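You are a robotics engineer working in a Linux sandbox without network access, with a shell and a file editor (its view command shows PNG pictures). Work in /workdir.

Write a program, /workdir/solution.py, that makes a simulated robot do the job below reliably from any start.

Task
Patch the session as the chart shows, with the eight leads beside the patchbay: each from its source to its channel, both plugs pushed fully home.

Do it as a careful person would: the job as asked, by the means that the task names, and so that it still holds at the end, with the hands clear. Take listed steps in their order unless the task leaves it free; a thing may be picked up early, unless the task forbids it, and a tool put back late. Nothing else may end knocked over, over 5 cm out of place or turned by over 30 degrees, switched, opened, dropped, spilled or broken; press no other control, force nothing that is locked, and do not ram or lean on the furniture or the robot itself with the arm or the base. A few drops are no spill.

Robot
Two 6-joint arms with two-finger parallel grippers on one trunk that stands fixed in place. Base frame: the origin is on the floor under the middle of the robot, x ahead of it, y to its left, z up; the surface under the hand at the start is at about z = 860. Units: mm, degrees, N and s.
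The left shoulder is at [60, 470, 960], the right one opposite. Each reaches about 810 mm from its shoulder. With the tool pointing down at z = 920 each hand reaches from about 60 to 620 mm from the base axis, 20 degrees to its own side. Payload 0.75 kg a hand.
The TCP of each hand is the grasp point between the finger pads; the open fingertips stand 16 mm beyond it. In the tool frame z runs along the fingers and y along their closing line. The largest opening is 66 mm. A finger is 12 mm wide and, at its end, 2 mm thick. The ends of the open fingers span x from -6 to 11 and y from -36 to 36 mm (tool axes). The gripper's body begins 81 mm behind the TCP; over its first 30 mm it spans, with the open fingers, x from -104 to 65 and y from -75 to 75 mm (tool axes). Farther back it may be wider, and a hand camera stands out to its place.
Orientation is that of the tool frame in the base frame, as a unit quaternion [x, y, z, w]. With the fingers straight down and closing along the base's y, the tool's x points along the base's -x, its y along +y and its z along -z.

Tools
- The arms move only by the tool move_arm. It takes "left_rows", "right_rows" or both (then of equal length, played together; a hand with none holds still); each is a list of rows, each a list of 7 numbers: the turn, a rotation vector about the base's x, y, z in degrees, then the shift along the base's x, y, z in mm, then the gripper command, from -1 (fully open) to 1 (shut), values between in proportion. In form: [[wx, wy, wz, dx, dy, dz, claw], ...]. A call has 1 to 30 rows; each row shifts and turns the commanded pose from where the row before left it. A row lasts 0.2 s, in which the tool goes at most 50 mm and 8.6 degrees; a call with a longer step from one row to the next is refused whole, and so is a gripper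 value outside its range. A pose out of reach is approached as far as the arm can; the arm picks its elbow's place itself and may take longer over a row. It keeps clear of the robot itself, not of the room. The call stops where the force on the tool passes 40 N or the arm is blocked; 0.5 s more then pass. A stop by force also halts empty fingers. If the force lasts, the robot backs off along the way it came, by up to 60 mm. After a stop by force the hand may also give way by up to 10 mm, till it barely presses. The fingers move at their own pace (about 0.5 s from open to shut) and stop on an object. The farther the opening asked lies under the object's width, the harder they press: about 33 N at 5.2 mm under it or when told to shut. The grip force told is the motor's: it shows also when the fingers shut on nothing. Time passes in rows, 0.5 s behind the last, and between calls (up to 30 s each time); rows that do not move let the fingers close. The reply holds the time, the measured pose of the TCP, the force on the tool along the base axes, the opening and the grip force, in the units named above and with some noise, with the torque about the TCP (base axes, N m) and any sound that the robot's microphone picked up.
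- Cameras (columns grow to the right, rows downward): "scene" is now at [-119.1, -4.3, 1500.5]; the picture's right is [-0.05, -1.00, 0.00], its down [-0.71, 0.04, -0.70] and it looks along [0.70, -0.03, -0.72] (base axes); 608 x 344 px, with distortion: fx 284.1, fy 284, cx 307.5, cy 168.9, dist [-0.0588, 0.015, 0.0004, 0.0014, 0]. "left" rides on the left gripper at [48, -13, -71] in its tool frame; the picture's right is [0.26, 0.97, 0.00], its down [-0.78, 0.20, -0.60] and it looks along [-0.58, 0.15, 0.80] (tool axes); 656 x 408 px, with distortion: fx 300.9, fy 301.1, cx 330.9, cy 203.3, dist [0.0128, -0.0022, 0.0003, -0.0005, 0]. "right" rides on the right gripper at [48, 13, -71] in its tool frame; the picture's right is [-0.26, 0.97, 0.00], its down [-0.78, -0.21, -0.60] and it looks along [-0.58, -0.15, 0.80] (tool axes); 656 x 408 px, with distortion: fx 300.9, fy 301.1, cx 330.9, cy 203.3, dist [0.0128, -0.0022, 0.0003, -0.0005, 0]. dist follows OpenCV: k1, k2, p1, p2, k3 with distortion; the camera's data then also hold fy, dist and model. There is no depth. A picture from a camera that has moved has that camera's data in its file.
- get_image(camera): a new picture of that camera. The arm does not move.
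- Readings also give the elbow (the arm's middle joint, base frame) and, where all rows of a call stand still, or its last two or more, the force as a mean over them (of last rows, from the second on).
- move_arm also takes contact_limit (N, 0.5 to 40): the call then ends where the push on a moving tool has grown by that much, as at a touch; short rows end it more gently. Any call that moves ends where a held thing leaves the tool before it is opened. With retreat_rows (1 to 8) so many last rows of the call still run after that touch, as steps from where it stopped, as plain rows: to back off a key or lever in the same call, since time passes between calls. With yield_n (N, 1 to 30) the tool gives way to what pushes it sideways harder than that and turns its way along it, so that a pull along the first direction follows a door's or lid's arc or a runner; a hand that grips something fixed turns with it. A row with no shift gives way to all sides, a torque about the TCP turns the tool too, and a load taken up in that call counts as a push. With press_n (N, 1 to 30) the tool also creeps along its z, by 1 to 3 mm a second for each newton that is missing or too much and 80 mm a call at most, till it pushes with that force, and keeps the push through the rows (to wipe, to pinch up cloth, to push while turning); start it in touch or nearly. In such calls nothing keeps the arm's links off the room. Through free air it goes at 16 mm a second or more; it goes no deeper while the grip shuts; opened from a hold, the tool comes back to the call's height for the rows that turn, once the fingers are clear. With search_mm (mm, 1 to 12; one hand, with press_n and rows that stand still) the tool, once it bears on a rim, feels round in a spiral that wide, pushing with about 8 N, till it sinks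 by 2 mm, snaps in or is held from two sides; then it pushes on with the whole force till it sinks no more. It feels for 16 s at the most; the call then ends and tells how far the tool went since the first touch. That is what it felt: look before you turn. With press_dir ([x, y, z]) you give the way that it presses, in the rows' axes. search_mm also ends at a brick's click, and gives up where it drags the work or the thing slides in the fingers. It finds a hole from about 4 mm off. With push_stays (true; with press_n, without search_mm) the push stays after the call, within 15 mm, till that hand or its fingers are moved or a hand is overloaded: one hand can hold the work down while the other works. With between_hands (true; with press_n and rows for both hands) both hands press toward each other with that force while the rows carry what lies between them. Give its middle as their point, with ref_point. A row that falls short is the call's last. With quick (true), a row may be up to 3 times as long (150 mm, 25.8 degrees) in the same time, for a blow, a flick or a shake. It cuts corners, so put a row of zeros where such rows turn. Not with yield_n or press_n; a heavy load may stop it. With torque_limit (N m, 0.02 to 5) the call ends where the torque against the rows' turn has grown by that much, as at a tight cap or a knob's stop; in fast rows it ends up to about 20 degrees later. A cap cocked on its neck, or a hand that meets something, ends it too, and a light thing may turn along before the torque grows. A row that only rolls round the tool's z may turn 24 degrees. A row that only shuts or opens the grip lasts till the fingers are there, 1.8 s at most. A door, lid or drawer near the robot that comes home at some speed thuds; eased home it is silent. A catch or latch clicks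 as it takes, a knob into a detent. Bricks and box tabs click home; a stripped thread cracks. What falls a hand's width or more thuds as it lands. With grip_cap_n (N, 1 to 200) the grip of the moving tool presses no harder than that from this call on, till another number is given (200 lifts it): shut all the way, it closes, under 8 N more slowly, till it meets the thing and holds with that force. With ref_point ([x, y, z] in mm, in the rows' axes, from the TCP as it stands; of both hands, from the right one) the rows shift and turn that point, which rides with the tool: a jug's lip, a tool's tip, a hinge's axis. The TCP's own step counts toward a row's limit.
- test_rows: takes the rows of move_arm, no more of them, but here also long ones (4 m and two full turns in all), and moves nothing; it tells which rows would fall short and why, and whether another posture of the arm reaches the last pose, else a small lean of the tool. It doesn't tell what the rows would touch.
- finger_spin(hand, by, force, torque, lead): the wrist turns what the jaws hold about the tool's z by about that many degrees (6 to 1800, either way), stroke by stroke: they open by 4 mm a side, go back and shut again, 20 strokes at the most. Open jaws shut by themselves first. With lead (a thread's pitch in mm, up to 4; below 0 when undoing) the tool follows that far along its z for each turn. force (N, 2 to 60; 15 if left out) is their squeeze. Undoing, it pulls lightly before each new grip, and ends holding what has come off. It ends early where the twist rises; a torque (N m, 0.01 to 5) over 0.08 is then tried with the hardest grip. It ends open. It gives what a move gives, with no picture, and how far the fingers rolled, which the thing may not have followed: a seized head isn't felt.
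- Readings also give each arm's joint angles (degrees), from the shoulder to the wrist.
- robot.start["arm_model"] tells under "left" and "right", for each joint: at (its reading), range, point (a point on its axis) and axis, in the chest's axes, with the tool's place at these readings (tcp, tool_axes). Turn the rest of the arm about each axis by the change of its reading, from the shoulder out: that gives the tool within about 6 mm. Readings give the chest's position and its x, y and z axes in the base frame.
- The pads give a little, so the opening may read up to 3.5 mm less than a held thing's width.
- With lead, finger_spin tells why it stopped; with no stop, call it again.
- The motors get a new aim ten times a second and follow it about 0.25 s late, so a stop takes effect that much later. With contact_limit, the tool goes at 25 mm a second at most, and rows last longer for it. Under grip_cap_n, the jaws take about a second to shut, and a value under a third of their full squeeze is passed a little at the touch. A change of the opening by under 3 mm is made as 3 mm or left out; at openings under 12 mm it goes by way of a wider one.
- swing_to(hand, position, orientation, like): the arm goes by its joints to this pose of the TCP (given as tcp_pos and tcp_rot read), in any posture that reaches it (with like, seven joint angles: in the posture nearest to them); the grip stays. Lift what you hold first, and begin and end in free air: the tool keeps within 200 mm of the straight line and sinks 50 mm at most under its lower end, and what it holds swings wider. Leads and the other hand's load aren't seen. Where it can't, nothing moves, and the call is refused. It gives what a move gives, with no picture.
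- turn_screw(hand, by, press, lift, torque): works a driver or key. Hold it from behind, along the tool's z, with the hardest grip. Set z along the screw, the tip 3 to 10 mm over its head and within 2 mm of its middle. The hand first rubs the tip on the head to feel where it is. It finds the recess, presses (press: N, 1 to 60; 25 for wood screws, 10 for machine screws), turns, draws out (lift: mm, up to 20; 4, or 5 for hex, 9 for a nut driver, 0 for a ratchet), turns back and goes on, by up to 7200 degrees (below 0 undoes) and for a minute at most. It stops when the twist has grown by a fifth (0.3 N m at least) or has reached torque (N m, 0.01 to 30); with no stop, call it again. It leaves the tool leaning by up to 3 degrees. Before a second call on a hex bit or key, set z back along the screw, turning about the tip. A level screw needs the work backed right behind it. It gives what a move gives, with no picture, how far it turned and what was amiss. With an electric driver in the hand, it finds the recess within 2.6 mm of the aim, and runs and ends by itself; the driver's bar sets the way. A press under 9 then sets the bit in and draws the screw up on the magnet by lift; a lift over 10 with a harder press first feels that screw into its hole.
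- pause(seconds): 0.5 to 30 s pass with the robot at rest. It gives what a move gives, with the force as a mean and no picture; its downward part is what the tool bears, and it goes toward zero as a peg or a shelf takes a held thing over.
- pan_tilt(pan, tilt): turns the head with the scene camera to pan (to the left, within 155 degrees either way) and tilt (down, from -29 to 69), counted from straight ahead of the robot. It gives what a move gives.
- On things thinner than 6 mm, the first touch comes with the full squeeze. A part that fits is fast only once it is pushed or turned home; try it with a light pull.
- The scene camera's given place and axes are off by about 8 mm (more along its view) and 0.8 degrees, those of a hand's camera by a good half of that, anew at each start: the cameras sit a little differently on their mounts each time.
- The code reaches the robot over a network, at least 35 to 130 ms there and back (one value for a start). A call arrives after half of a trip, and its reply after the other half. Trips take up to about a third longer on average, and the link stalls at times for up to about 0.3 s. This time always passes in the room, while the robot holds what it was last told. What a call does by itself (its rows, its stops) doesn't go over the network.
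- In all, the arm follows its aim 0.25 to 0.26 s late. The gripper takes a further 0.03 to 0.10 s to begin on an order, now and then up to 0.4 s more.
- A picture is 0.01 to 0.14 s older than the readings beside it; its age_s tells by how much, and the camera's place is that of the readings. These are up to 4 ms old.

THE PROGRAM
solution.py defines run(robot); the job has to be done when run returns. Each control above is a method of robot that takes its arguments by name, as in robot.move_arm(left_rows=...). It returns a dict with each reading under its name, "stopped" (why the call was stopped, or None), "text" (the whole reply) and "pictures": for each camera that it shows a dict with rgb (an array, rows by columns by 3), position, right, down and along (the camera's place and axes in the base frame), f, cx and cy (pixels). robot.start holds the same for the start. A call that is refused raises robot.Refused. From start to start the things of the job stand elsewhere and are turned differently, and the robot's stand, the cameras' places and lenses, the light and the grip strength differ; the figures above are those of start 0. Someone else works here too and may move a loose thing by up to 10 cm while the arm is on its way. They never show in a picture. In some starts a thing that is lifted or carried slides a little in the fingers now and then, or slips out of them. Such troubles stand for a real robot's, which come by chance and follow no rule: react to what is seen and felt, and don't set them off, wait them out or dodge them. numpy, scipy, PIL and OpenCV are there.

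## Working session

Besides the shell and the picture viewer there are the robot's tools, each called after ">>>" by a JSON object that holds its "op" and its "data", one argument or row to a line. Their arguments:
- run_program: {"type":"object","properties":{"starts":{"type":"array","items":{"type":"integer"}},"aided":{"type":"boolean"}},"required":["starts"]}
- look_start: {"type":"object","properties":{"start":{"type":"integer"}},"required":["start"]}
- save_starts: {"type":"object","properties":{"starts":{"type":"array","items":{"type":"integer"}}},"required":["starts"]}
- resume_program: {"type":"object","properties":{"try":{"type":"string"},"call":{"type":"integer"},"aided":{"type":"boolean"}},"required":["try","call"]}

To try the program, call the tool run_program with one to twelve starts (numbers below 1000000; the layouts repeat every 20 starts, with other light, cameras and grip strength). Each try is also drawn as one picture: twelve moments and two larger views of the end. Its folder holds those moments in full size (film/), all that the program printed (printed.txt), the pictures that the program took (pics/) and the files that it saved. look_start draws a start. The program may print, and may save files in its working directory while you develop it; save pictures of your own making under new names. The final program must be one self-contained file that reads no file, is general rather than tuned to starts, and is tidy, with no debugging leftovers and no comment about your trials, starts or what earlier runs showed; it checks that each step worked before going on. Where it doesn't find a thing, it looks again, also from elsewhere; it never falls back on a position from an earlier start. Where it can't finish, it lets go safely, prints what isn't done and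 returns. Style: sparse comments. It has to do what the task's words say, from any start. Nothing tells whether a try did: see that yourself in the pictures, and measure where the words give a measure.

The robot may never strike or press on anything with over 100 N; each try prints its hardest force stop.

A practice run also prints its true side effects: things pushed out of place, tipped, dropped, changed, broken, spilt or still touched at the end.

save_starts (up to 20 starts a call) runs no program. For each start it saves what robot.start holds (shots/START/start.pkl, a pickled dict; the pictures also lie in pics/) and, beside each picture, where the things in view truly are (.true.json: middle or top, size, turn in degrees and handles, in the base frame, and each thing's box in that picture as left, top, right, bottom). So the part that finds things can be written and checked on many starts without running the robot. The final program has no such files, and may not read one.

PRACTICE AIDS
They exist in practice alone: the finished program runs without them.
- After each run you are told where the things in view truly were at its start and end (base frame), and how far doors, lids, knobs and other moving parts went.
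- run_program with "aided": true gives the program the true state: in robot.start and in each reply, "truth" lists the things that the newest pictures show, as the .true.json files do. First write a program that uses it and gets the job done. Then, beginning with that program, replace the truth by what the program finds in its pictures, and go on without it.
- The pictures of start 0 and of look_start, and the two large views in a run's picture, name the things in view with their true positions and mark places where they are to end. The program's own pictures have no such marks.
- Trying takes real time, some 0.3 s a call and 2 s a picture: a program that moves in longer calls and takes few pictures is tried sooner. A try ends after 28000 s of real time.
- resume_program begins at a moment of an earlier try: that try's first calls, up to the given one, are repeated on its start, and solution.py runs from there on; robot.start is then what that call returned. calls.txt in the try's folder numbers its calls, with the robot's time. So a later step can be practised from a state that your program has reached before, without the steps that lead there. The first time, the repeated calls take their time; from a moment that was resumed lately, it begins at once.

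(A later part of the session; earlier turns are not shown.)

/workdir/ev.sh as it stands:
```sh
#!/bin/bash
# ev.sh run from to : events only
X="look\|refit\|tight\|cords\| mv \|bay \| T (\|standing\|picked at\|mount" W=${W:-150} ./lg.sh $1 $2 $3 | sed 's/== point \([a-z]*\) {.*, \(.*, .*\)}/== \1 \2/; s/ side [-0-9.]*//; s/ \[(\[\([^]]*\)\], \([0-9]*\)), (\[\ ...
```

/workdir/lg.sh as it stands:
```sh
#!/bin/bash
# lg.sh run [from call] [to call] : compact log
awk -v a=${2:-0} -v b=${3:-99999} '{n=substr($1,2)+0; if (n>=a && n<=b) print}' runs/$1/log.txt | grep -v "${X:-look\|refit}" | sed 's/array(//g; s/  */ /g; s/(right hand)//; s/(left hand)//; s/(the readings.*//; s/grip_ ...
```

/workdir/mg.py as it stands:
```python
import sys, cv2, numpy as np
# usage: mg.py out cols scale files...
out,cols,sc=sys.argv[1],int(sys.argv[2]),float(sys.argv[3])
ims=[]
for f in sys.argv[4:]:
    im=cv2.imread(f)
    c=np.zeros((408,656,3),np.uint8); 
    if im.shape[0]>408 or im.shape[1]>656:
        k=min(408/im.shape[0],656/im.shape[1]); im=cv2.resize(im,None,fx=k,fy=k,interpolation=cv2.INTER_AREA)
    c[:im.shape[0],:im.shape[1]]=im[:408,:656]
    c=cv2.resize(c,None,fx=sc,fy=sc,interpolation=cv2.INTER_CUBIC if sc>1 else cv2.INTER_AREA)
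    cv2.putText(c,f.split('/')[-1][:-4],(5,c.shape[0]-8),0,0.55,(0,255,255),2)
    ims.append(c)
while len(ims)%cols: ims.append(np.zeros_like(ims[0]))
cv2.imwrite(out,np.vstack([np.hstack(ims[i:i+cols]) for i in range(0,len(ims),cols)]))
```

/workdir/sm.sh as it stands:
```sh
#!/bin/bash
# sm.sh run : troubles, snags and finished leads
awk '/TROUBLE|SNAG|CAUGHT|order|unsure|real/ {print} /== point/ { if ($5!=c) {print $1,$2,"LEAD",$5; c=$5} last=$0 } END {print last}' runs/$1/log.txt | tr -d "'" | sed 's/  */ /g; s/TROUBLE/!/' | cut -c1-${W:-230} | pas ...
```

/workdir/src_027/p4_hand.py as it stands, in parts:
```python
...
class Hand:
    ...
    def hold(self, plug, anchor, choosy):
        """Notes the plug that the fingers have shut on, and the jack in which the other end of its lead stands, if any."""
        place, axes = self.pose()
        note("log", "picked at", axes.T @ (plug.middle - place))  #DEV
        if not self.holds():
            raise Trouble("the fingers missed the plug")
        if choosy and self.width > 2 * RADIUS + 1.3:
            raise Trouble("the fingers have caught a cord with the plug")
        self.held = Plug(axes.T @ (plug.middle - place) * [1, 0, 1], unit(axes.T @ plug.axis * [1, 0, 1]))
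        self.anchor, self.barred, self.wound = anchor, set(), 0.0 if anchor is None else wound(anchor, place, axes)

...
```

>>> {"op": "run_program", "data": {
  "starts": [101,102,108,113]
}}

```text
start 101: the program ran to its end; ended at 2153 s after 1810 calls; force stops 9, the hardest at 52 N; side effects: none; picture: runs/027_start101/film.png
truly, at the start (base frame, mm): red patch lead middle [429.0, 197.0, 898.0]; red patch plug middle [338.0, 214.0, 866.0], turned 90.0 degrees; red patch plug middle [339.0, 178.0, 866.0], turned 90.0 degrees; blue patch lead middle [447.0, -245.0, 863.0]; blue patch plug middle [338.0, -242.0, 866.0], turned 105.0 degrees; blue patch plug middle [347.0, -277.0, 866.0], turned 105.0 degrees; yellow patch lead middle [407.0, 343.0, 864.0]; yellow patch plug middle [301.0, 362.0, 866.0], turned 89.0 degrees; yellow patch plug middle [301.0, 326.0, 866.0], turned 90.0 degrees; green patch lead middle [407.0, -424.0, 863.0]; green patch plug middle [301.0, -406.0, 866.0], turned 90.0 degrees; green patch plug middle [301.0, -442.0, 866.0], turned 90.0 degrees; orange patch lead middle [398.0, 276.0, 863.0]; orange patch plug middle [290.0, 288.0, 866.0], turned 93.0 degrees; orange patch plug middle [292.0, 252.0, 866.0], turned 93.0 degrees; white patch lead middle [541.0, -343.0, 863.0]
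truly, at the end (base frame, mm): red patch lead middle [341.0, 121.0, 946.0]; red patch plug middle [294.0, 116.0, 916.0], turned -124.0 degrees; red patch plug middle [364.0, 182.0, 916.0], turned -23.0 degrees; blue patch lead middle [346.0, -9.0, 936.0]; blue patch plug middle [257.0, -31.0, 918.0], turned -28.0 degrees; blue patch plug middle [303.0, -11.0, 920.0], turned 80.0 degrees; yellow patch lead middle [320.0, 59.0, 941.0]; yellow patch plug middle [353.0, 107.0, 916.0], turned -17.0 degrees; yellow patch plug middle [282.0, 40.0, 916.0], turned 132.0 degrees; green patch lead middle [325.0, 123.0, 951.0]; green patch plug middle [347.0, 69.0, 916.0], turned -67.0 degrees; green patch plug middle [299.0, 153.0, 916.0], turned 40.0 degrees; orange patch lead middle [322.0, -26.0, 940.0]; orange patch plug middle [342.0, 31.0, 916.0], turned -61.0 degrees; orange patch plug middle [271.0, -35.0, 916.0], turned 65.0 degrees; white patch lead middle [302.0, 62.0, 962.0]
ove), above, hover, gap=wide)
    ~~~~~~~^^^^^^^^^^^^^^^^^^^^^^^^^^^^^^^^^^^^^^^^^^^^^^^^^^
  File "solution.py", line 686, in go
    self.follow(path, **options)
    ~~~~~~~~~~~^^^^^^^^^^^^^^^^^
  File "solution.py", line 720, in follow
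    reply = self.play(rows[first:first + 30], **options)
  File "solution.py", line 785, in play
    reply = self.robot.move_arm(**{self.name + "_rows": rows}, **options)
  File "solution.py", line 1882, in call
    if Dev.clock>Dev.until: raise RuntimeError('out of time')
                            ^^^^^^^^^^^^^^^^^^^^^^^^^^^^^^^^^
RuntimeError: out of time

start 102: the program ran to its end; ended at 2151 s after 1779 calls; force stops 4, the hardest at 40 N; side effects: none; picture: runs/027_start102/film.png
truly, at the start (base frame, mm): red patch lead middle [407.0, 300.0, 863.0]; red patch plug middle [301.0, 318.0, 866.0], turned 90.0 degrees; red patch plug middle [301.0, 282.0, 866.0], turned 90.0 degrees; blue patch lead middle [400.0, -158.0, 863.0]; blue patch plug middle [293.0, -150.0, 866.0], turned 95.0 degrees; blue patch plug middle [296.0, -186.0, 866.0], turned 95.0 degrees; yellow patch lead middle [413.0, 448.0, 863.0]; yellow patch plug middle [306.0, 464.0, 866.0], turned 91.0 degrees; yellow patch plug middle [306.0, 428.0, 866.0], turned 91.0 degrees; green patch lead middle [408.0, -324.0, 863.0]; green patch plug middle [301.0, -306.0, 866.0], turned 90.0 degrees; green patch plug middle [301.0, -342.0, 866.0], turned 90.0 degrees; orange patch lead middle [413.0, 375.0, 863.0]; orange patch plug middle [307.0, 394.0, 866.0], turned 90.0 degrees; orange patch plug middle [307.0, 358.0, 866.0], turned 90.0 degrees; white patch lead middle [407.0, -252.0, 863.0]
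truly, at the end (base frame, mm): red patch lead middle [305.0, 165.0, 938.0]; red patch plug middle [283.0, 132.0, 916.0], turned -163.0 degrees; red patch plug middle [347.0, 205.0, 916.0], turned -7.0 degrees; blue patch lead middle [320.0, 203.0, 941.0]; blue patch plug middle [346.0, 167.0, 916.0], turned 124.0 degrees; blue patch plug middle [288.0, 208.0, 916.0], turned 121.0 degrees; yellow patch lead middle [302.0, 75.0, 944.0]; yellow patch plug middle [343.0, 129.0, 916.0], turned -4.0 degrees; yellow patch plug middle [279.0, 56.0, 916.0], turned 94.0 degrees; green patch lead middle [312.0, 143.0, 957.0]; green patch plug middle [341.0, 91.0, 916.0], turned -42.0 degrees; green patch plug middle [286.0, 170.0, 916.0], turned 32.0 degrees; orange patch lead middle [300.0, 34.0, 937.0]; orange patch plug middle [339.0, 53.0, 916.0], turned -18.0 degrees; orange patch plug middle [275.0, -20.0, 916.0], turned 97.0 degrees; white patch lead middle [311.0, 78.0, 955.0]
OPEN, pace=48)
    ~~~~~~~^^^^^^^^^^^^^^^^^^^^^^^^^^^^^^^^^^^^^^^^^^^^^^^^^^^^^^^^^^^^^^^^^
  File "solution.py", line 686, in go
    self.follow(path, **options)
    ~~~~~~~~~~~^^^^^^^^^^^^^^^^^
  File "solution.py", line 720, in follow
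    reply = self.play(rows[first:first + 30], **options)
  File "solution.py", line 785, in play
    reply = self.robot.move_arm(**{self.name + "_rows": rows}, **options)
  File "solution.py", line 1882, in call
    if Dev.clock>Dev.until: raise RuntimeError('out of time')
                            ^^^^^^^^^^^^^^^^^^^^^^^^^^^^^^^^^
RuntimeError: out of time

start 108: the program ran to its end; ended at 1289 s after 1193 calls; force stops 1, the hardest at 41 N; side effects: none; picture: runs/027_start108/film.png
truly, at the start (base frame, mm): red patch lead middle [557.0, 250.0, 863.0]; red patch plug middle [451.0, 268.0, 866.0], turned 90.0 degrees; red patch plug middle [451.0, 232.0, 866.0], turned 90.0 degrees; blue patch lead middle [510.0, -201.0, 863.0]; blue patch plug middle [403.0, -195.0, 866.0], turned 96.0 degrees; blue patch plug middle [407.0, -230.0, 866.0], turned 96.0 degrees; yellow patch lead middle [651.0, 404.0, 863.0]; yellow patch plug middle [543.0, 411.0, 866.0], turned 96.0 degrees; yellow patch plug middle [547.0, 376.0, 867.0], turned 95.0 degrees; green patch lead middle [558.0, -374.0, 863.0]; green patch plug middle [451.0, -356.0, 866.0], turned 90.0 degrees; green patch plug middle [451.0, -392.0, 866.0], turned 90.0 degrees; orange patch lead middle [553.0, 346.0, 863.0]; orange patch plug middle [445.0, 345.0, 866.0], turned 102.0 degrees; orange patch plug middle [452.0, 310.0, 866.0], turned 102.0 degrees; white patch lead middle [546.0, -281.0, 863.0]
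truly, at the end (base frame, mm): red patch lead middle [435.0, 130.0, 948.0]; red patch plug middle [408.0, 84.0, 916.0], turned -44.0 degrees; red patch plug middle [467.0, 161.0, 916.0], turned 22.0 degrees; blue patch lead middle [401.0, 154.0, 937.0]; blue patch plug middle [468.0, 124.0, 916.0], turned 131.0 degrees; blue patch plug middle [407.0, 160.0, 916.0], turned 114.0 degrees; yellow patch lead middle [444.0, 30.0, 948.0]; yellow patch plug middle [468.0, 86.0, 916.0], turned 21.0 degrees; yellow patch plug middle [410.0, 8.0, 916.0], turned 138.0 degrees; green patch lead middle [416.0, 88.0, 946.0]; green patch plug middle [408.0, 122.0, 916.0], turned -45.0 degrees; green patch plug middle [469.0, 48.0, 916.0], turned 112.0 degrees; orange patch lead middle [441.0, -1.0, 943.0]; orange patch plug middle [470.0, 10.0, 916.0], turned 7.0 degrees; orange patch plug middle [412.0, -68.0, 916.0], turned 150.0 degrees; white patch lead middle [426.0, 31.0, 958.0]
[] 2

start 113: the program ran to its end; ended at 1981 s after 1638 calls; force stops 1, the hardest at 40 N; side effects: none; picture: runs/027_start113/film.png
truly, at the start (base frame, mm): red patch lead middle [423.0, 137.0, 863.0]; red patch plug middle [323.0, 151.0, 866.0], turned 93.0 degrees; red patch plug middle [324.0, 115.0, 866.0], turned 93.0 degrees; blue patch lead middle [469.0, -319.0, 863.0]; blue patch plug middle [363.0, -305.0, 866.0], turned 92.0 degrees; blue patch plug middle [364.0, -341.0, 866.0], turned 92.0 degrees; yellow patch lead middle [457.0, 294.0, 863.0]; yellow patch plug middle [351.0, 312.0, 866.0], turned 90.0 degrees; yellow patch plug middle [351.0, 276.0, 866.0], turned 90.0 degrees; green patch lead middle [458.0, -474.0, 863.0]; green patch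 plug middle [351.0, -456.0, 866.0], turned 90.0 degrees; green patch plug middle [351.0, -492.0, 866.0], turned 90.0 degrees; orange patch lead middle [458.0, 202.0, 863.0]; orange patch plug middle [353.0, 224.0, 866.0], turned 88.0 degrees; orange patch plug middle [351.0, 188.0, 866.0], turned 88.0 degrees; white patch lead middle [427.0, -389.0, 863.0]
truly, at the end (base frame, mm): red patch lead middle [348.0, -33.0, 935.0]; red patch plug middle [321.0, -44.0, 916.0], turned -28.0 degrees; red patch plug middle [381.0, 32.0, 916.0], turned -14.0 degrees; blue patch lead middle [319.0, 23.0, 945.0]; blue patch plug middle [381.0, -7.0, 916.0], turned 50.0 degrees; blue patch plug middle [321.0, 32.0, 916.0], turned 106.0 degrees; yellow patch lead middle [354.0, -107.0, 947.0]; yellow patch plug middle [381.0, -45.0, 916.0], turned -24.0 degrees; yellow patch plug middle [320.0, -120.0, 916.0], turned 102.0 degrees; green patch lead middle [338.0, -76.0, 956.0]; green patch plug middle [321.0, -6.0, 916.0], turned -173.0 degrees; green patch plug middle [380.0, -82.0, 916.0], turned 52.0 degrees; orange patch lead middle [357.0, -188.0, 938.0]; orange patch plug middle [380.0, -120.0, 916.0], turned -18.0 degrees; orange patch plug middle [320.0, -196.0, 916.0], turned -57.0 degrees; white patch lead middle [344.0, -92.0, 948.0]
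^^^^^^^^^^^^^^^
  File "solution.py", line 1957, in exp
    job.work()
    ~~~~~~~~^^
  File "solution.py", line 1842, in work
    self.patch_all(order)
    ~~~~~~~~~~~~~~^^^^^^^
  File "solution.py", line 1850, in patch_all
    self.patch(colour)
    ~~~~~~~~~~^^^^^^^^
  File "solution.py", line 1810, in patch
    note("log", "TROUBLE", trouble)  #DEV
    ~~~~^^^^^^^^^^^^^^^^^^^^^^^^^^^
  File "solution.py", line 1899, in note
    if Dev.troubles>=Dev.most: raise RuntimeError('enough troubles')
                               ^^^^^^^^^^^^^^^^^^^^^^^^^^^^^^^^^^^^^
RuntimeError: enough troubles
```

```bash
cd /workdir; for s in 101 102 108 113; do echo "--- $s"; ./sm.sh 027_start$s | sed 's/the fingers have caught a cord with the plug/CORDGRIP/g; s/the plug doesnt go home/NOHOME/g'; done
```

```text
--- 101
[25 45] order (red, orange, yellow, purple, blue, white, green, pink) {1: s1s2s3s4s5s6c1c2c3c4c5c6c7, -1: s1s2s3s4s5s6s7s8c1c2c3c4c5c6c7c8} [25 45] LEAD start [35 63] LEAD red [132 179] LEAD orange [281 350] LEAD yellow [383 469] LEAD purple [553 662] LEAD blue [618 742] ! a cord is caught [717 873] ! the plug doesnt enter [836 1022] ! a plug has left its jack [881 1082] ! no plug of the lead can be gripped [914 1122] ! no plug of the lead can be gripped [947 1163] ! no plug of the lead can be gripped [980 1204] ! no plug of the lead can be gripped [1013 1244] ! no plug of the lead can be gripped [1046 1286] ! no plug of the lead can be gripped [1079 1326] ! no plug of the lead can be gripped [1088 1338] LEAD white [1182 1452] LEAD green [1271 1558] ! CORDGRIP [1452 1753] ! NOHOME [1544 1851] ! NOHOME [1637 1945] ! NOHOME [1710 2030] ! NOHOME [1774 2108] LEAD pink  self.patch_all(order) [1810 2153] real 9138.24 [1807 2147] == point pink {s1: re0, c3: re0, c7: or0, s5: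 or0, s3: ye0, c5: ye0, s7: pu0, c8: pu0, s6: wh0, c4: wh0, s4: gr0, c2: gr0, s8: pi0}
--- 102
[21 36] order (blue, red, orange, yellow, purple, white, green, pink) {1: s1s2s3s4s5s6s7s8c1c2c3c4c5c6c7c8, -1: s4s5s6s7s8c3c4c5c6c7c8} [21 36] LEAD start [29 48] LEAD blue [184 216] LEAD red [277 329] LEAD orange [362 434] LEAD yellow [535 627] ! NOHOME [630 726] LEAD purple [881 992] LEAD white [979 1110] LEAD green [1207 1371] ! NOHOME [1300 1474] LEAD pink [1452 1652] ! a plug has left its jack [1494 1713] ! a plug doesnt come out [1516 1747] ! no plug of the lead can be gripped [1539 1784] ! no plug of the lead can be gripped [1562 1819] ! no plug of the lead can be gripped [1585 1854] ! no plug of the lead can be gripped [1608 1891] ! no plug of the lead can be gripped [1631 1926] ! no plug of the lead can be gripped [1654 1960] ! no plug of the lead can be gripped [1677 1998] ! no plug of the lead can be gripped [1688 2017] unsure {(source, 4), (source, 1), (source, 3), (source, 6), (source, 2), (source, 5), (channel, 5)} [1710 2043] LEAD green [1722 2060] ! no plug of the lead can be gripped [1724 2062] LEAD pink [1745 2097] ! no plug of the lead can be gripped [1768 2132] ! no plug of the lead can be gripped  self.patch_all(order) [1779 2151] real 8551.27 [1769 2132] == point pink {c1: bl0, s2: bl0, s1: re0, c3: re0, s5: or0, c7: or0, s3: ye0, c5: ye0, c8: pu0, s7: pu0, s6: wh0, c4: wh0, s4: gr0, c2: gr0, s8: pi0}
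--- 108
[21 37] order (blue, green, red, orange, yellow, purple, white, pink) {1: s1s2s3s4s5c1c2c3c4c5c6c7, -1: s5s6s7s8c4c5c6c7c8} [21 37] LEAD start [29 49] LEAD blue [195 221] LEAD green [366 393] LEAD red [457 496] LEAD orange [554 604] LEAD yellow [608 650] ! the plug doesnt enter [769 813] LEAD purple [875 928] ! a plug doesnt come out [981 1032] LEAD white [1071 1140] LEAD pink [1171 1258] unsure {(source, 4), (source, 7), (source, 6), (source, 2), (source, 8), (source, 5), (source, 1)} [1179 1268] LEAD yellow [1189 1284] unsure {(source, 4), (source, 7), (channel, 6), (source, 2), (source, 8), (source, 5), (source, 1)} [1193 1288] real 5303.25 [1179 1268] == point yellow {c1: bl0, s2: bl0, c2: gr0, s4: gr0, s1: re0, c3: re0, s5: or0, c7: or0, s3: ye0, c5: ye0, c8: pu0, s7: pu0, s6: wh0, c4: wh0, s8: pi0, c6: pi0}
--- 113
[21 37] order (red, orange, yellow, purple, blue, white, green, pink) {1: s1s2s3s4c1c2c3c4c5, -1: s1s2s3s4s5s6s7s8c1c2c3c4c5c6c7c8} [21 37] LEAD start [31 53] LEAD red [122 157] LEAD orange [220 266] ! a plug doesnt come out [234 278] ! the plug sits askew in the fingers [330 375] LEAD yellow [421 480] LEAD purple [515 584] ! a cord is caught [668 743] LEAD blue [817 902] LEAD white [940 1038] ! the arm was stopped [1015 1112] LEAD green [1114 1223] LEAD pink [1163 1286] ! no plug of the lead can be gripped [1201 1338] ! a plug doesnt come out [1223 1371] ! no plug of the lead can be gripped [1246 1408] ! no plug of the lead can be gripped [1269 1443] ! no plug of the lead can be gripped [1292 1478] ! no plug of the lead can be gripped [1315 1515] ! no plug of the lead can be gripped [1338 1550] ! no plug of the lead can be gripped [1361 1586] ! no plug of the lead can be gripped [1384 1624] ! no plug of the lead can be gripped [1395 1642] unsure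 {(source, 3), (source, 6), (source, 2), (source, 5), (channel, 7), (source, 7), (channel, 3)} [1401 1649] LEAD red [1419 1667] LEAD orange [1442 1690] LEAD yellow [1449 1697] LEAD purple [1455 1703] LEAD blue [1461 1708] LEAD white [1477 1729] ! no plug of the lead can be gripped [1479 1731] LEAD pink [1500 1766] ! no plug of the lead can be gripped [1523 1801] ! no plug of the lead can be gripped [1546 1838] ! no plug of the lead can be gripped [1569 1873] ! no plug of the lead can be gripped [1592 1909] ! no plug of the lead can be gripped [1615 1946] ! no plug of the lead can be gripped [1638 1981] ! no plug of the lead can be gripped  self.patch_all(order)  note("log", "!", trouble) #DEV [1638 1981] real 6804.2 [1616 1946] == point pink {s1: re0, c3: re0, c7: or0, s5: or0, s3: ye0, c5: ye0, s7: pu0, c8: pu0, c1: bl0, s2: bl0, s6: wh0, c4: wh0, s4: gr0, c2: gr0, s8: pi0}
```

```bash
cd /workdir && ./ev.sh 027_start113 1114 1246 | cut -c1-140; ls runs/027_start113/im | awk -F_ '$1>=1114 && $1<=1225' | tr '\n' ' '
```

```text
[1114 1223] held [ 3.4 -0.4 10.7] angle 89.24 q 0.55 tip [ 20.5 -462.3 25.6] []
[1114 1223] == point pink {s1: re0, c3: re0, c7: or0, s5: or0, s3: ye0, c5: ye0, s7: pu0, c8: pu0, c1: bl0, s2: bl0, s6: wh0, c4: wh0, s4: g
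[1114 1223] route [((S, 8), (S, 8)), ((C, 6), (C, 6))]
[1114 1223] pivot 3.21 1 0 [ 24.3 -168.2 -33. ] 20.0
[1123 1235] held [ 3.6 -0.6 8.9] angle 25.66 q 0.58 tip [ 24.5 -185.7 12.9] []
[1123 1235] route [((S, 8), (S, 8)), ((C, 6), (C, 6))]
[1132 1246] held [ 3.8 -0.4 8.7] angle 29.53 q 0.46 tip [ 27.5 -134.2 23.4] []
[1132 1246] now wound 0.0
[1145 1259] height (S, 8) 9.49 9.49
[1145 1259] pushed [0.8 0.3 8.3] 16 22 False 9.49 [0. 0.]
[1147 1261] pushed [0.8 0.5 1.1] 23 27 False 3.09 [0. 0.]
[1149 1263] pushed [ 0.6 0.7 -1.9] 29 27 True 0 [0. 0.]
[1153 1268] == point pink {s1: re0, c3: re0, c7: or0, s5: or0, s3: ye0, c5: ye0, s7: pu0, c8: pu0, c1: bl0, s2: bl0, s6: wh0, c4: wh0, s4: g
[1163 1286] TROUBLE no plug of the lead can be gripped
[1165 1287] == point pink {s1: re0, c3: re0, c7: or0, s5: or0, s3: ye0, c5: ye0, s7: pu0, c8: pu0, c1: bl0, s2: bl0, s6: wh0, c4: wh0, s4: g
[1201 1338] TROUBLE a plug doesnt come out
[1202 1338] == point pink {s1: re0, c3: re0, c7: or0, s5: or0, s3: ye0, c5: ye0, s7: pu0, c8: pu0, c1: bl0, s2: bl0, s6: wh0, c4: wh0, s4: g
[1223 1371] TROUBLE no plug of the lead can be gripped
[1224 1371] == point pink {s1: re0, c3: re0, c7: or0, s5: or0, s3: ye0, c5: ye0, s7: pu0, c8: pu0, c1: bl0, s2: bl0, s6: wh0, c4: wh0, s4: g
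[1246 1408] TROUBLE no plug of the lead can be gripped
1114_r.png 1123_r.png 1132_r.png 1134_r.png 1136_r.png 1138_r.png 1139_s.png 1141_r.png 1142_s.png 1145_r.png 1147_r.png 1149_r.png 1152_r.png 1155_r.png 1157_r.png 1159_r.png 1161_r.png 1163_r.png 1165_s.png 1167_r.png 1169_r.png 1171_r.png 1173_r.png 1175_r.png 1177_r.png 1179_r.png 1181_r.png 1183_r.png 1186_l.png 1189_r.png 1191_r.png 1192_s.png 1202_s.png 1204_r.png 1206_r.png 1208_r.png 1210_r.png 1212_r.png 1214_r.png 1216_r.png 1218_r.png 1220_r.png 1223_l.png 1224_s.png 
```

View /workdir/runs/027_start113/film.png

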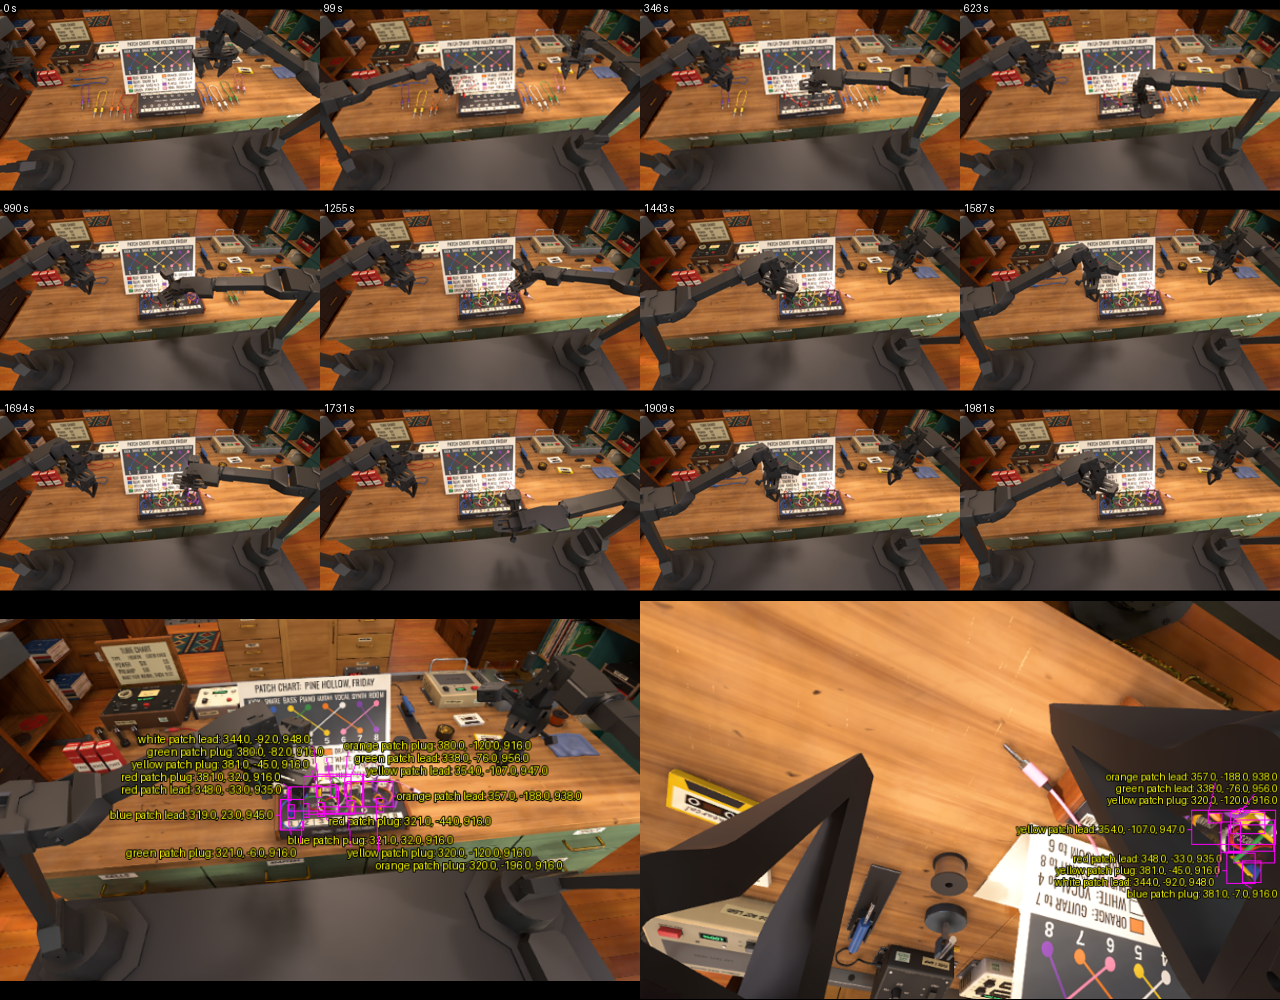

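```bash
cd /workdir && D=runs/027_start113/im; E=runs/027_start102/im; ./ev.sh 027_start102 1300 1520 | sed 's/== point \([a-z]*\) {.*/== \1/' | grep -v "height\|wound" | cut -c1-130; ls $E | awk -F_ '$1>=1435 && $1<=1480' | tr '\n' ' '; python3 mg.py v/a.png 2 1 $D/1155_r.png $D/1157_r.png $D/1161_r.png $D/1167_r.png
```

```text
[1300 1474] held [ 3.8 -0.3 11.1] angle 89.22 q 0.55 tip [ 83.3 -458.5 28.9] []
[1300 1474] == pink
[1300 1474] route [((S, 8), (S, 8)), ((C, 6), (C, 6))]
[1300 1474] pivot 3.36 1 0 [ 25.5 -168.2 -33. ] 20.0
[1309 1486] held [ 3.1 -0.2 8.8] angle 28.63 q 0.59 tip [ 25.1 -182.8 15.5] []
[1309 1486] route [((S, 8), (S, 8)), ((C, 6), (C, 6))]
[1318 1498] held [ 3. -0.2 8.8] angle 28.24 q 0.52 tip [ 32.1 -132.3 26.1] []
[1327 1506] pushed [ 0.5 0.5 -1.4] 16 12 True 0 [0. 0.]
[1332 1512] == pink
[1334 1515] plugs pink [([ 35., -219., -22.]), -100, -32, 0.52)]
[1334 1515] grasp 4.82 21.18 30 [55. 3.1]
[1336 1519] plugs pink [([ 35., -219., -21.]), -102, -33, 0.62)]
[1336 1519] grasp 4.81 21.57 30 [55. 2.1]
[1341 1526] held [ 5.2 -0.1 8.6] angle 57.24 q 0.48 tip [ 23.6 -258.3 2.5] []
[1341 1526] == pink
[1341 1526] route [((S, 8), (S, 8)), ((C, 6), (C, 6))]
[1341 1526] pivot 1.19 1 0 [ 25.2 -168.5 -33.6] 20.0
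[1352 1541] held [ 4.7 -0.2 9.2] angle 26.31 q 0.58 tip [ 25.7 -184.9 10.4] []
[1352 1541] route [((S, 8), (S, 8)), ((C, 6), (C, 6))]
[1365 1555] held [ 4.8 -0.2 8.9] angle 26.16 q 0.52 tip [-27.7 -57.3 28.1] []
[1381 1571] pushed [ 0.5 -0.4 2.4] 16 18 False 3.58 [0. 0.]
[1383 1573] pushed [ 0.6 -0.3 1.5] 23 26 False 2.73 [0. 0.]
[1385 1576] pushed [ 0.8 -0.3 0.8] 30 32 False 2.36 [0. 0.]
[1389 1580] == pink
[1394 1589] under 195 0.5 [2 3 2 1 2 2 2 2 1 2 2 2 2 5 5 5 2 3 2 1 1 1 2 2]
[1394 1589] raking 0.5 195 -165.0 bearing -165.0 tilt 7.97
[1401 1598] risen -0.72
[1402 1599] risen 0.64
[1407 1604] tips at [-4.6 19.2]
[1408 1605] raked to [-3.3 19.7]
[1409 1607] raked to [-2.1 20.4]
[1410 1609] raked to [-1.3 20.9]
[1413 1611] risen -0.49
[1414 1612] risen -0.23
[1415 1612] risen -0.15
[1416 1613] risen 0.23
[1417 1614] gripped at [-0.1 21.8]
[1418 1615] stroked to [-0.5 20.7]
[1422 1619] risen -0.1
[1423 1620] risen 0.09
[1424 1621] gripped at [ 0.4 21.9]
[1425 1622] stroked to [ 0.2 20.1]
[1429 1627] risen -0.59
[1430 1628] risen -0.0
[1431 1629] risen 1.3
[1432 1630] gripped at [ 1.5 22.8]
[1433 1631] stroked to [ 1.1 21.6]
[1437 1634] risen 0.11
[1438 1636] gripped at [ 3. 22.7]
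[1439 1637] stroked to [ 2.7 21.3]
[1452 1652] TROUBLE a plug has left its jack
[1455 1655] == pink
[1494 1713] TROUBLE a plug doesnt come out
[1495 1713] == pink
[1516 1747] TROUBLE no plug of the lead can be gripped
[1517 1747] == pink
1440_l.png 1447_l.png 1449_l.png 1455_s.png 1458_r.png 1461_l.png 1464_r.png 1466_r.png 1468_r.png 1472_l.png 1475_r.png 1477_r.png 1479_r.png 
```

View /workdir/v/a.png

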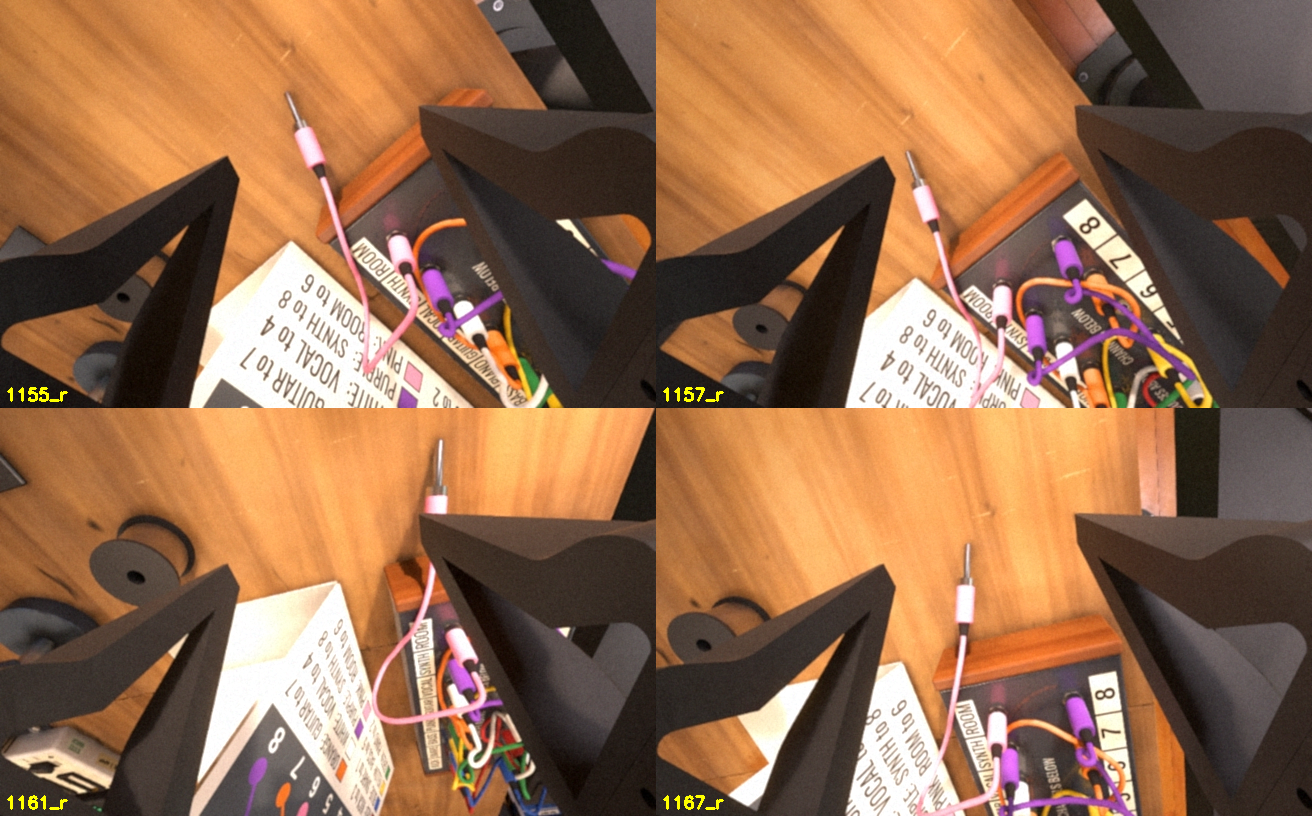

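View /workdir/runs/027_start102/film.png

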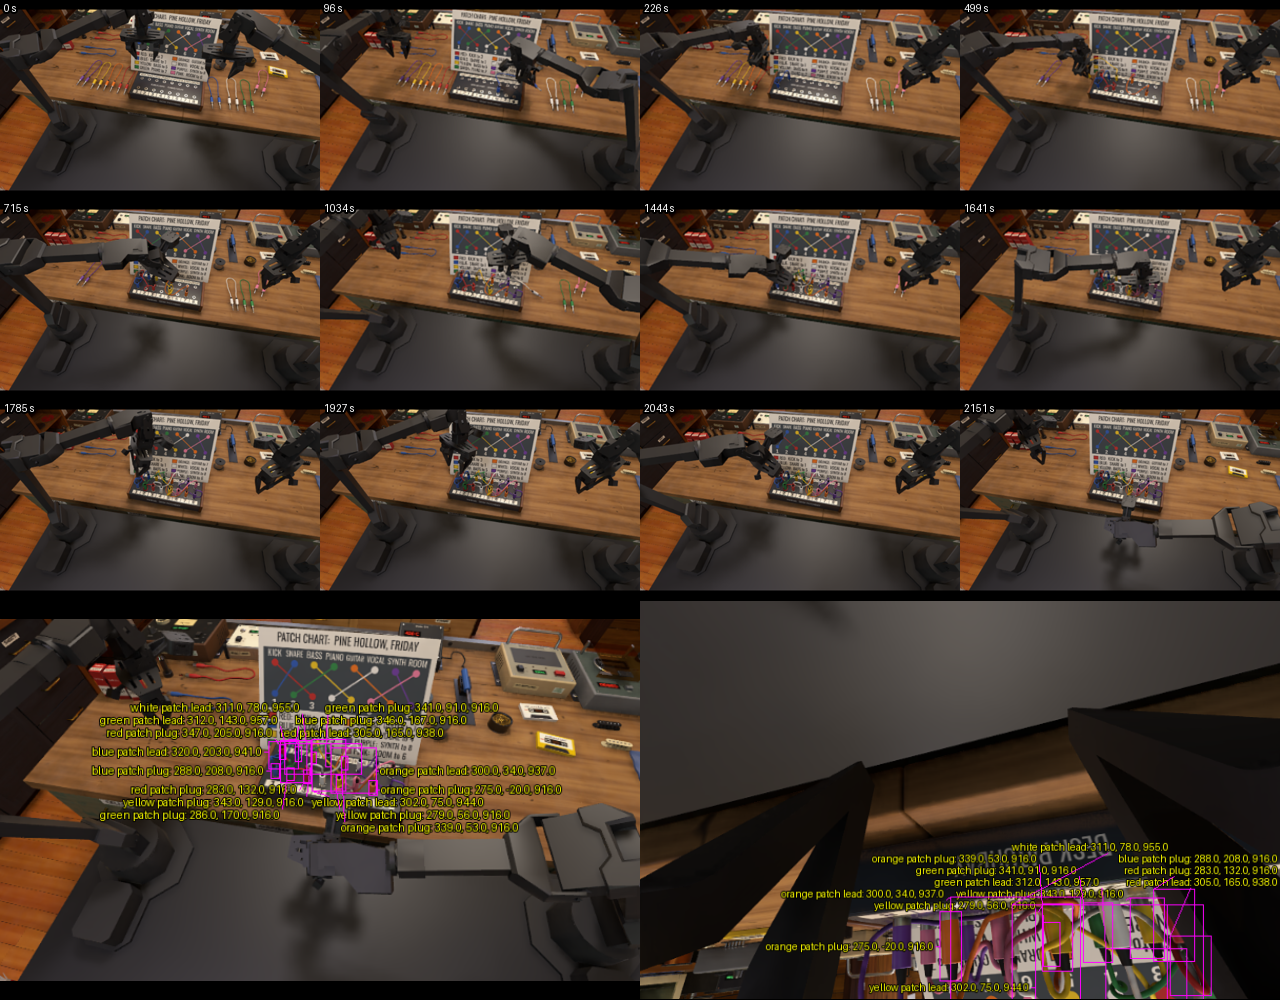

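```bash
cd /workdir && X="refit\|risen" W=130 ./lg.sh 027_start102 1389 1408; X="refit\|risen" W=130 ./lg.sh 027_start102 1440 1453; E=runs/027_start102/im; python3 mg.py v/a.png 2 1 $E/1400_l.png $E/1407_l.png $E/1447_l.png $E/1449_l.png 2>&1 | tail -1; ls $E | awk -F_ '$1>=1389 && $1<=1412' | tr '\n' ' '
```

```text
[1389 1580] mv r 5 [ 231.7 5.3 1059. ] F [ 0.2 0.6 -5. ] gap 23.8 0.1 
[1389 1580] == point pink {c1: bl0, s2: bl0, s1: re0, c3: re0, s5: or0, c7: or0, s3: ye0, c5: ye0, c8: pu0, s7: pu0, s6: wh0, c4: 
[1390 1583] mv r 7 [ 237.6 -273.7 1092.8] F [3.5 5.1 3.6] gap 23.8 0.0 
[1391 1585] mv l 10 [ 284.6 55. 1023.3] F [ 1.6 -1.4 4.8] gap 65.5 0.0 
[1392 1585] look l [-27. -27.2 114.6] marks (9, 15) reach 11.0 moved [-0.2 -0. 0.1]
[1393 1589] mv l 13 [ 256.8 38.6 1010. ] F [ 6.8 -14.1 2.5] gap 65.5 0.0 
[1394 1589] look l [-52.5 -44.4 101.7] marks (19, 28) reach 11.0 moved [ 2.3 -0.1 -0.1]
[1394 1589] under 195 0.5 [2 3 2 1 2 2 2 2 1 2 2 2 2 5 5 5 2 3 2 1 1 1 2 2]
[1394 1589] raking 0.5 195 -165.0 bearing -165.0 tilt 7.97
[1395 1592] mv l 6 [ 300.4 27.7 1007.9] F [ 5.4 -11.4 5.2] gap 27.5 0.1 
[1396 1592] look l [ -7.6 -51.5 98.9] marks (13, 27) reach 11.0 moved [ 1.9 1.2 -0.1]
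[1397 1594] mv l 5 [297.1 29.9 962.9] F [ 8. -12.6 8.5] gap 27.5 0.1 
[1398 1594] mv l 2 [293.7 25.9 954.9] F [ 7.9 -3.7 17.9] gap 27.0 0.0 
[1399 1594] look l [-14.4 -54.2 45.9] marks (9, 29) reach 16.0 moved [ 1.5 -0.1 0.2]
[1400 1597] mv l 1 [289.6 25.6 949.5] F [ 6.1 -1. 16.4] gap 14.8 30.7 
[1401 1598] mv l 1 [289.2 25.4 950.1] F [ 1.7 5.2 11.7] gap 15.0 30.9 
[1402 1599] mv l 1 [288.1 26.1 951.5] F [2.1 6.2 5.8] gap 14.8 30.6 
[1403 1599] mv l 1 [287.1 24.7 950.9] F [-1.5 7.9 6.4] gap 15.5 32.3 
[1404 1601] mv l 1 [284.8 24.2 949.3] F [0.4 4.3 7. ] gap 14.5 25.8 
[1405 1603] mv l 7 [286.2 23.5 946. ] F [ 0.7 -1.9 31.9] gap 15.0 26.5 snap 
[1406 1604] mv l 1 [286.4 23.5 945.6] F [ 1.1 -3.1 39.5] gap 15.0 27.4 
[1407 1604] look l [-22. -56.5 36.9] marks (8, 32) reach 16.0 moved [ 0.2 0.4 -0.1]
[1407 1604] tips at [-4.6 19.2]
[1408 1605] mv l 3 [285.3 24. 945.9] F [-0.4 12.1 11.1] gap 15.0 26.8 
[1408 1605] raked to [-3.3 19.7]
[1441 1638] mv l 2 [280.6 22.9 947. ] F [-5.2 13.1 0.1] gap 13.5 33.0 
[1442 1641] mv l 1 [281.3 22.3 947.4] F [ 0.9 -2.3 1.5] gap 16.5 3.6 
[1443 1642] mv l 2 [280.8 23.3 948.2] F [ 1.7 1.8 -7.5] gap 16.5 3.5 
[1444 1643] mv l 1 [281.2 22.2 949. ] F [ 2.8 -6. 1.8] gap 24.0 0.1 
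[1445 1645] mv l 5 [ 264.3 19.3 1058.1] F [-6.1 17.2 -8.1] gap 24.2 0.0 
[1446 1647] mv l 7 [ 281.4 39. 1045.2] F [ 6.9 -16. 5.4] gap 66.0 0.1 
[1447 1647] look l [-27.7 -42.8 136.6] marks (13, 20) reach 11.0 moved [ 1.4 -0.1 -0.1]
[1448 1648] mv l 3 [262.1 39.7 996.2] F [ 3.6 -12.1 0.6] gap 28.0 0.1 
[1449 1648] look l [-48.8 -43.4 90.1] marks (11, 19) reach 11.0 moved [ 1.1 -0.3 0.5]
[1449 1648] standing pink (C, 6) [-0.5 0.1 -0.3] [ 0.7 -1.3] q 0.15 None
[1450 1650] mv l 3 [274.3 30.8 975.9] F [-2.9 3.2 1.8] gap 28.0 0.1 
[1451 1651] mv l 1 [281.1 23.4 968.2] F [-5.5 10.7 -2.2] gap 28.0 0.1 
[1452 1652] mv l 1 [282.1 23.2 968.3] F [-5.6 11.1 -0.6] gap 2.5 33.0 
[1452 1652] TROUBLE a plug has left its jack
[1453 1654] mv l 1 {cap: 200} [282.4 23.2 968.3] F [ 1.2 -0.8 0.5] gap 25.5 0.0 
AttributeError: 'NoneType' object has no attribute 'shape'
1392_l.png 1394_l.png 1396_l.png 1399_l.png 1407_l.png 1411_l.png 
```

```bash
cd /workdir && ./ev.sh 027_start101 553 885 | sed 's/== point \([a-z]*\) {.*pu0, c8: pu0/== \1/' | grep -v "wound" | cut -c1-130
```

```text
[553 662] held [ 5.2 -0.1 12.5] angle 107.84 q 0.38 tip [ -3.2 -229.9 23.6] []
[553 662] == blue s7: pu0, c8: pu0
[553 662] route [((C, 6), (S, 2)), ((C, 1), (C, 1))]
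[553 662] pivot 3.51 1 0 [ 24.8 -168. -32.5] 20.0
[560 674] held [ 2. -0.5 13.2] angle 30.09 q 0.62 tip [ 25.7 -183.7 11.5] []
[560 674] route [((C, 6), (S, 2)), ((C, 1), (C, 1))]
[569 686] held [ 1.9 -0.4 13.3] angle 30.63 q 0.48 tip [-29.8 -57.6 25.5] []
[579 696] == blue c8: pu0, c6: bl14
[581 698] plugs blue [([ 20., -215., -19.]), -86, -35, 0.54)]
[581 698] grasp 4.26 17.5 30 [40. 15.]
[583 701] plugs blue [([ 20., -215., -21.]), -86, -33, 0.58)]
[583 701] grasp 4.35 16.99 30 [40. 16.6]
[588 707] held [ 6.8 -0.3 9. ] angle 40.98 q 0.59 tip [ 27.2 -248.5 4.7] []
[588 707] == blue c8: pu0, c6: bl14
[588 707] route [((C, 6), (S, 2)), ((C, 1), (C, 1))]
[588 707] pivot 2.08 2 0 [ -0.3 -169. -34.3] 20.0
[600 724] held [ 6.3 -0.6 9.9] angle 25.81 q 0.62 tip [ -1. -184.4 11.9] []
[600 724] route [((C, 6), (S, 2)), ((C, 1), (C, 1))]
[618 742] TROUBLE a cord is caught
[624 747] tug [-1.3 5.1 -4.8]
[625 748] tug [-4.4 10.4 -6.2]
[630 753] == blue c8: pu0, c6: bl14
[649 786] plugs green [([ 70., -455., -43.]), -173, 0, 0.57), ([ 75., -490., -43.]), -171, 0, 0.56)]
[651 792] plugs green [([ 71., -455., -43.]), -170, 0, 0.57), ([ 77., -490., -43.]), -170, 0, 0.56)]
[651 792] plugs white [([ 202., -397., -43.]), -164, 0, 0.44), ([ 192., -362., -43.]), -165, 0, 0.43)]
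[651 792] plugs pink [([ 53., -591., -43.]), 171, 0, 0.55), ([ 58., -555., -43.]), 171, 0, 0.53)]
[677 835] height (C, 6) 15.69 15.69
[683 842] == blue s7: pu0, c8: pu0
[683 842] route [((C, 6), (S, 2)), ((C, 4), (C, 1))]
[692 852] held [ 4. -0.4 13.6] angle 30.2 q 0.51 tip [-28.1 -56.6 23.1] []
[717 873] TROUBLE the plug doesnt enter
[720 875] == blue s7: pu0, c8: pu0
[720 875] route [((C, 6), (S, 2)), ((C, 4), (C, 1))]
[730 886] held [ 4.5 -0.3 12.6] angle 36.55 q 0.52 tip [-44. -66. 28.6] []
[740 896] == blue c8: pu0, c6: bl14
[766 937] height (C, 6) 13.21 13.21
[772 944] == blue s7: pu0, c8: pu0
[772 944] route [((C, 6), (S, 2)), ((C, 4), (C, 1))]
[781 954] held [ 2.8 -0.6 10. ] angle 20.25 q 0.4 tip [-16.4 -53.3 29.7] []
[807 979] == blue c8: pu0, c6: bl23
[836 1022] TROUBLE a plug has left its jack
[839 1025] == blue s7: pu0, c8: pu0
[881 1082] TROUBLE no plug of the lead can be gripped
[882 1082] == blue s7: pu0, c8: pu0
```

```bash
cd /workdir && X="refit\|risen\|look" W=130 ./lg.sh 027_start101 600 632;  E=runs/027_start101/im; ls $E | awk -F_ '$1>=600 && $1<=840' | tr '\n' ' '; E=runs/027_start102/im; python3 mg.py v/a.png 2 1 $E/1399_l.png $E/1407_l.png $E/1447_l.png $E/1449_l.png
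```

```text
[600 724] held [ 6.3 -0.6 9.9] angle 25.81 side 0.37 q 0.62 tip [ -1. -184.4 11.9] []
[600 724] route [((C, 6), (S, 2)), ((C, 1), (C, 1))]
[600 724] wound 187.0 -124.65 -190.73 swing -40.0
[601 725] mv r 1 [ 301.8 -241.1 1000.8] F [ 0.8 1.5 -6.2] gap 11.9 32.9 
[602 726] mv r 1 [ 301.3 -241.5 1030.4] F [ 0.3 0.9 -4.3] gap 11.9 33.1 
[603 727] mv r 2 [ 294. -228. 1032.1] F [5. 6.2 1.4] gap 11.9 32.8 
[604 728] mv r 2 [ 285.4 -212.3 1033.5] F [5.8 6.8 2.5] gap 11.9 32.9 
[605 729] mv r 2 [ 276.6 -198.5 1035. ] F [3.2 4.5 0.4] gap 11.9 33.2 
[606 730] mv r 2 [ 269.4 -183.4 1037.2] F [3.3 6.4 0.9] gap 11.9 33.2 
[607 731] mv r 2 [ 261.1 -168.3 1038.9] F [4.3 8.9 1.4] gap 11.9 33.1 
[608 732] mv r 2 [ 252.5 -153.4 1040.9] F [2.8 4.3 3.1] gap 11.9 32.9 
[609 733] mv r 2 [ 244.9 -139.5 1039.1] F [0.5 1.4 4.2] gap 11.9 33.1 
[610 734] mv r 2 [ 237. -124.6 1041.9] F [-0.8 -3.4 -0.4] gap 11.9 33.1 
[611 736] mv r 2 [ 230.4 -85.7 1046.2] F [-0.9 -8.4 -3.5] gap 11.9 33.1 
[612 736] mv r 1 [ 230.2 -55.7 1043.6] F [-1.2 -8.6 -3.9] gap 11.9 33.1 
[613 737] mv r 1 [ 238.2 -28.5 1044.9] F [-3. -9.3 -3.4] gap 11.9 32.8 
[614 738] mv r 1 [ 252.5 -2.9 1045.4] F [ -3.7 -10.5 -3.9] gap 11.9 33.8 
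[615 739] mv r 1 [ 264.3 21. 1041.6] F [ -3.3 -16.8 -6.9] gap 11.9 32.9 
[616 740] mv r 1 [ 283.4 42.1 1038.8] F [ -6.1 -26.9 -10.6] gap 11.9 33.0 
[617 741] mv r 1 [ 272.5 85.2 1045.7] F [ -7.2 -29.3 -12.5] gap 11.9 32.6 
[618 742] mv r 1 [ 283.1 97.5 1033. ] F [ 5.9 20.1 4.1] gap 11.9 32.7 stopped in row 1 : the force on the tool passed its limit at
[618 742] TROUBLE a cord is caught
[619 743] mv r 1 {cap: 200} [ 282.6 96. 1033.1] F [ 5.7 21.4 4.9] gap 11.9 33.1 
[620 744] mv r 2 [ 289.3 60.7 1030.6] F [ 4.5 16.9 2.8] gap 11.9 33.2 
[621 745] mv r 1 [ 287.7 29.3 1025.9] F [ 2.4 12.3 0.4] gap 11.9 33.1 
[622 745] mv r 1 [ 291.6 -0.3 1025.3] F [ 4.1 16.3 2. ] gap 11.9 33.5 
[623 746] mv r 1 [ 296.5 -34.7 1024.6] F [ 4.6 14.5 1.2] gap 11.9 33.4 
[624 747] mv r 1 [ 291.7 -59.6 1025. ] F [ 4.4 19.2 -0.8] gap 11.9 33.1 
[624 747] tug [-1.3 5.1 -4.8]
[625 748] mv r 1 [ 289. -87.6 1023.4] F [ 3. 26.9 -1.4] gap 11.9 32.6 
[625 748] tug [-4.4 10.4 -6.2]
[626 749] mv r 2 [ 303.2 -48.1 1024.6] F [ -3.8 -10.9 -2.8] gap 11.9 33.2 
[627 750] mv r 2 [303.9 -47.2 976.4] F [0.2 0.9 4.1] gap 11.9 33.1 
[628 752] mv r 1 {cap: 200} [303.6 -47.5 975.9] F [-1.3 -5.1 -1.5] gap 23.8 0.1 
[629 753] mv r 4 [ 289.1 -47.1 1053.2] F [-1.4 -5.5 -3.8] gap 23.8 0.1 
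[630 753] bay [322.6 55.5 910. ] -8.0 0.53 0.11
[630 753] == point blue {s1: re0, c3: re0, c7: or0, s5: or0, s3: ye0, c5: ye0, s7: pu0, c8: pu0, c6: bl14}
[631 756] mv l 6 [ 250.6 407.1 1111. ] F [ 5. -1.8 5.4] gap 65.9 0.1 
[632 758] mv r 10 [ 261.7 -429.4 1125.6] F [5.3 1.3 4.3] gap 65.5 0.1 
0600_r.png 0630_s.png 0633_s.png 0634_l.png 0636_l.png 0638_l.png 0640_l.png 0642_l.png 0643_r.png 0645_r.png 0647_r.png 0649_r.png 0651_r.png 0653_r.png 0655_r.png 0657_r.png 0659_r.png 0663_l.png 0667_r.png 0670_l.png 0672_l.png 0675_r.png 0677_r.png 0692_r.png 0694_r.png 0696_r.png 0698_r.png 0700_r.png 0702_r.png 0704_r.png 0706_r.png 0708_r.png 0710_r.png 0712_r.png 0714_r.png 0716_r.png 0720_s.png 0730_r.png 0732_r.png 0734_r.png 0736_r.png 0742_r.png 0744_r.png 0746_r.png 0748_r.png 0752_l.png 0756_r.png 0759_l.png 0761_l.png 0764_r.png 0766_r.png 0781_r.png 0783_r.png 0785_r.png 0787_r.png 0789_r.png 0791_r.png 0793_r.png 0795_r.png 0797_r.png 0799_r.png 0801_r.png 0803_r.png 0809_r.png 0811_r.png 0813_r.png 0815_r.png 0819_l.png 0823_r.png 0826_l.png 0828_l.png 0831_r.png 0833_r.png 0839_s.png 
```

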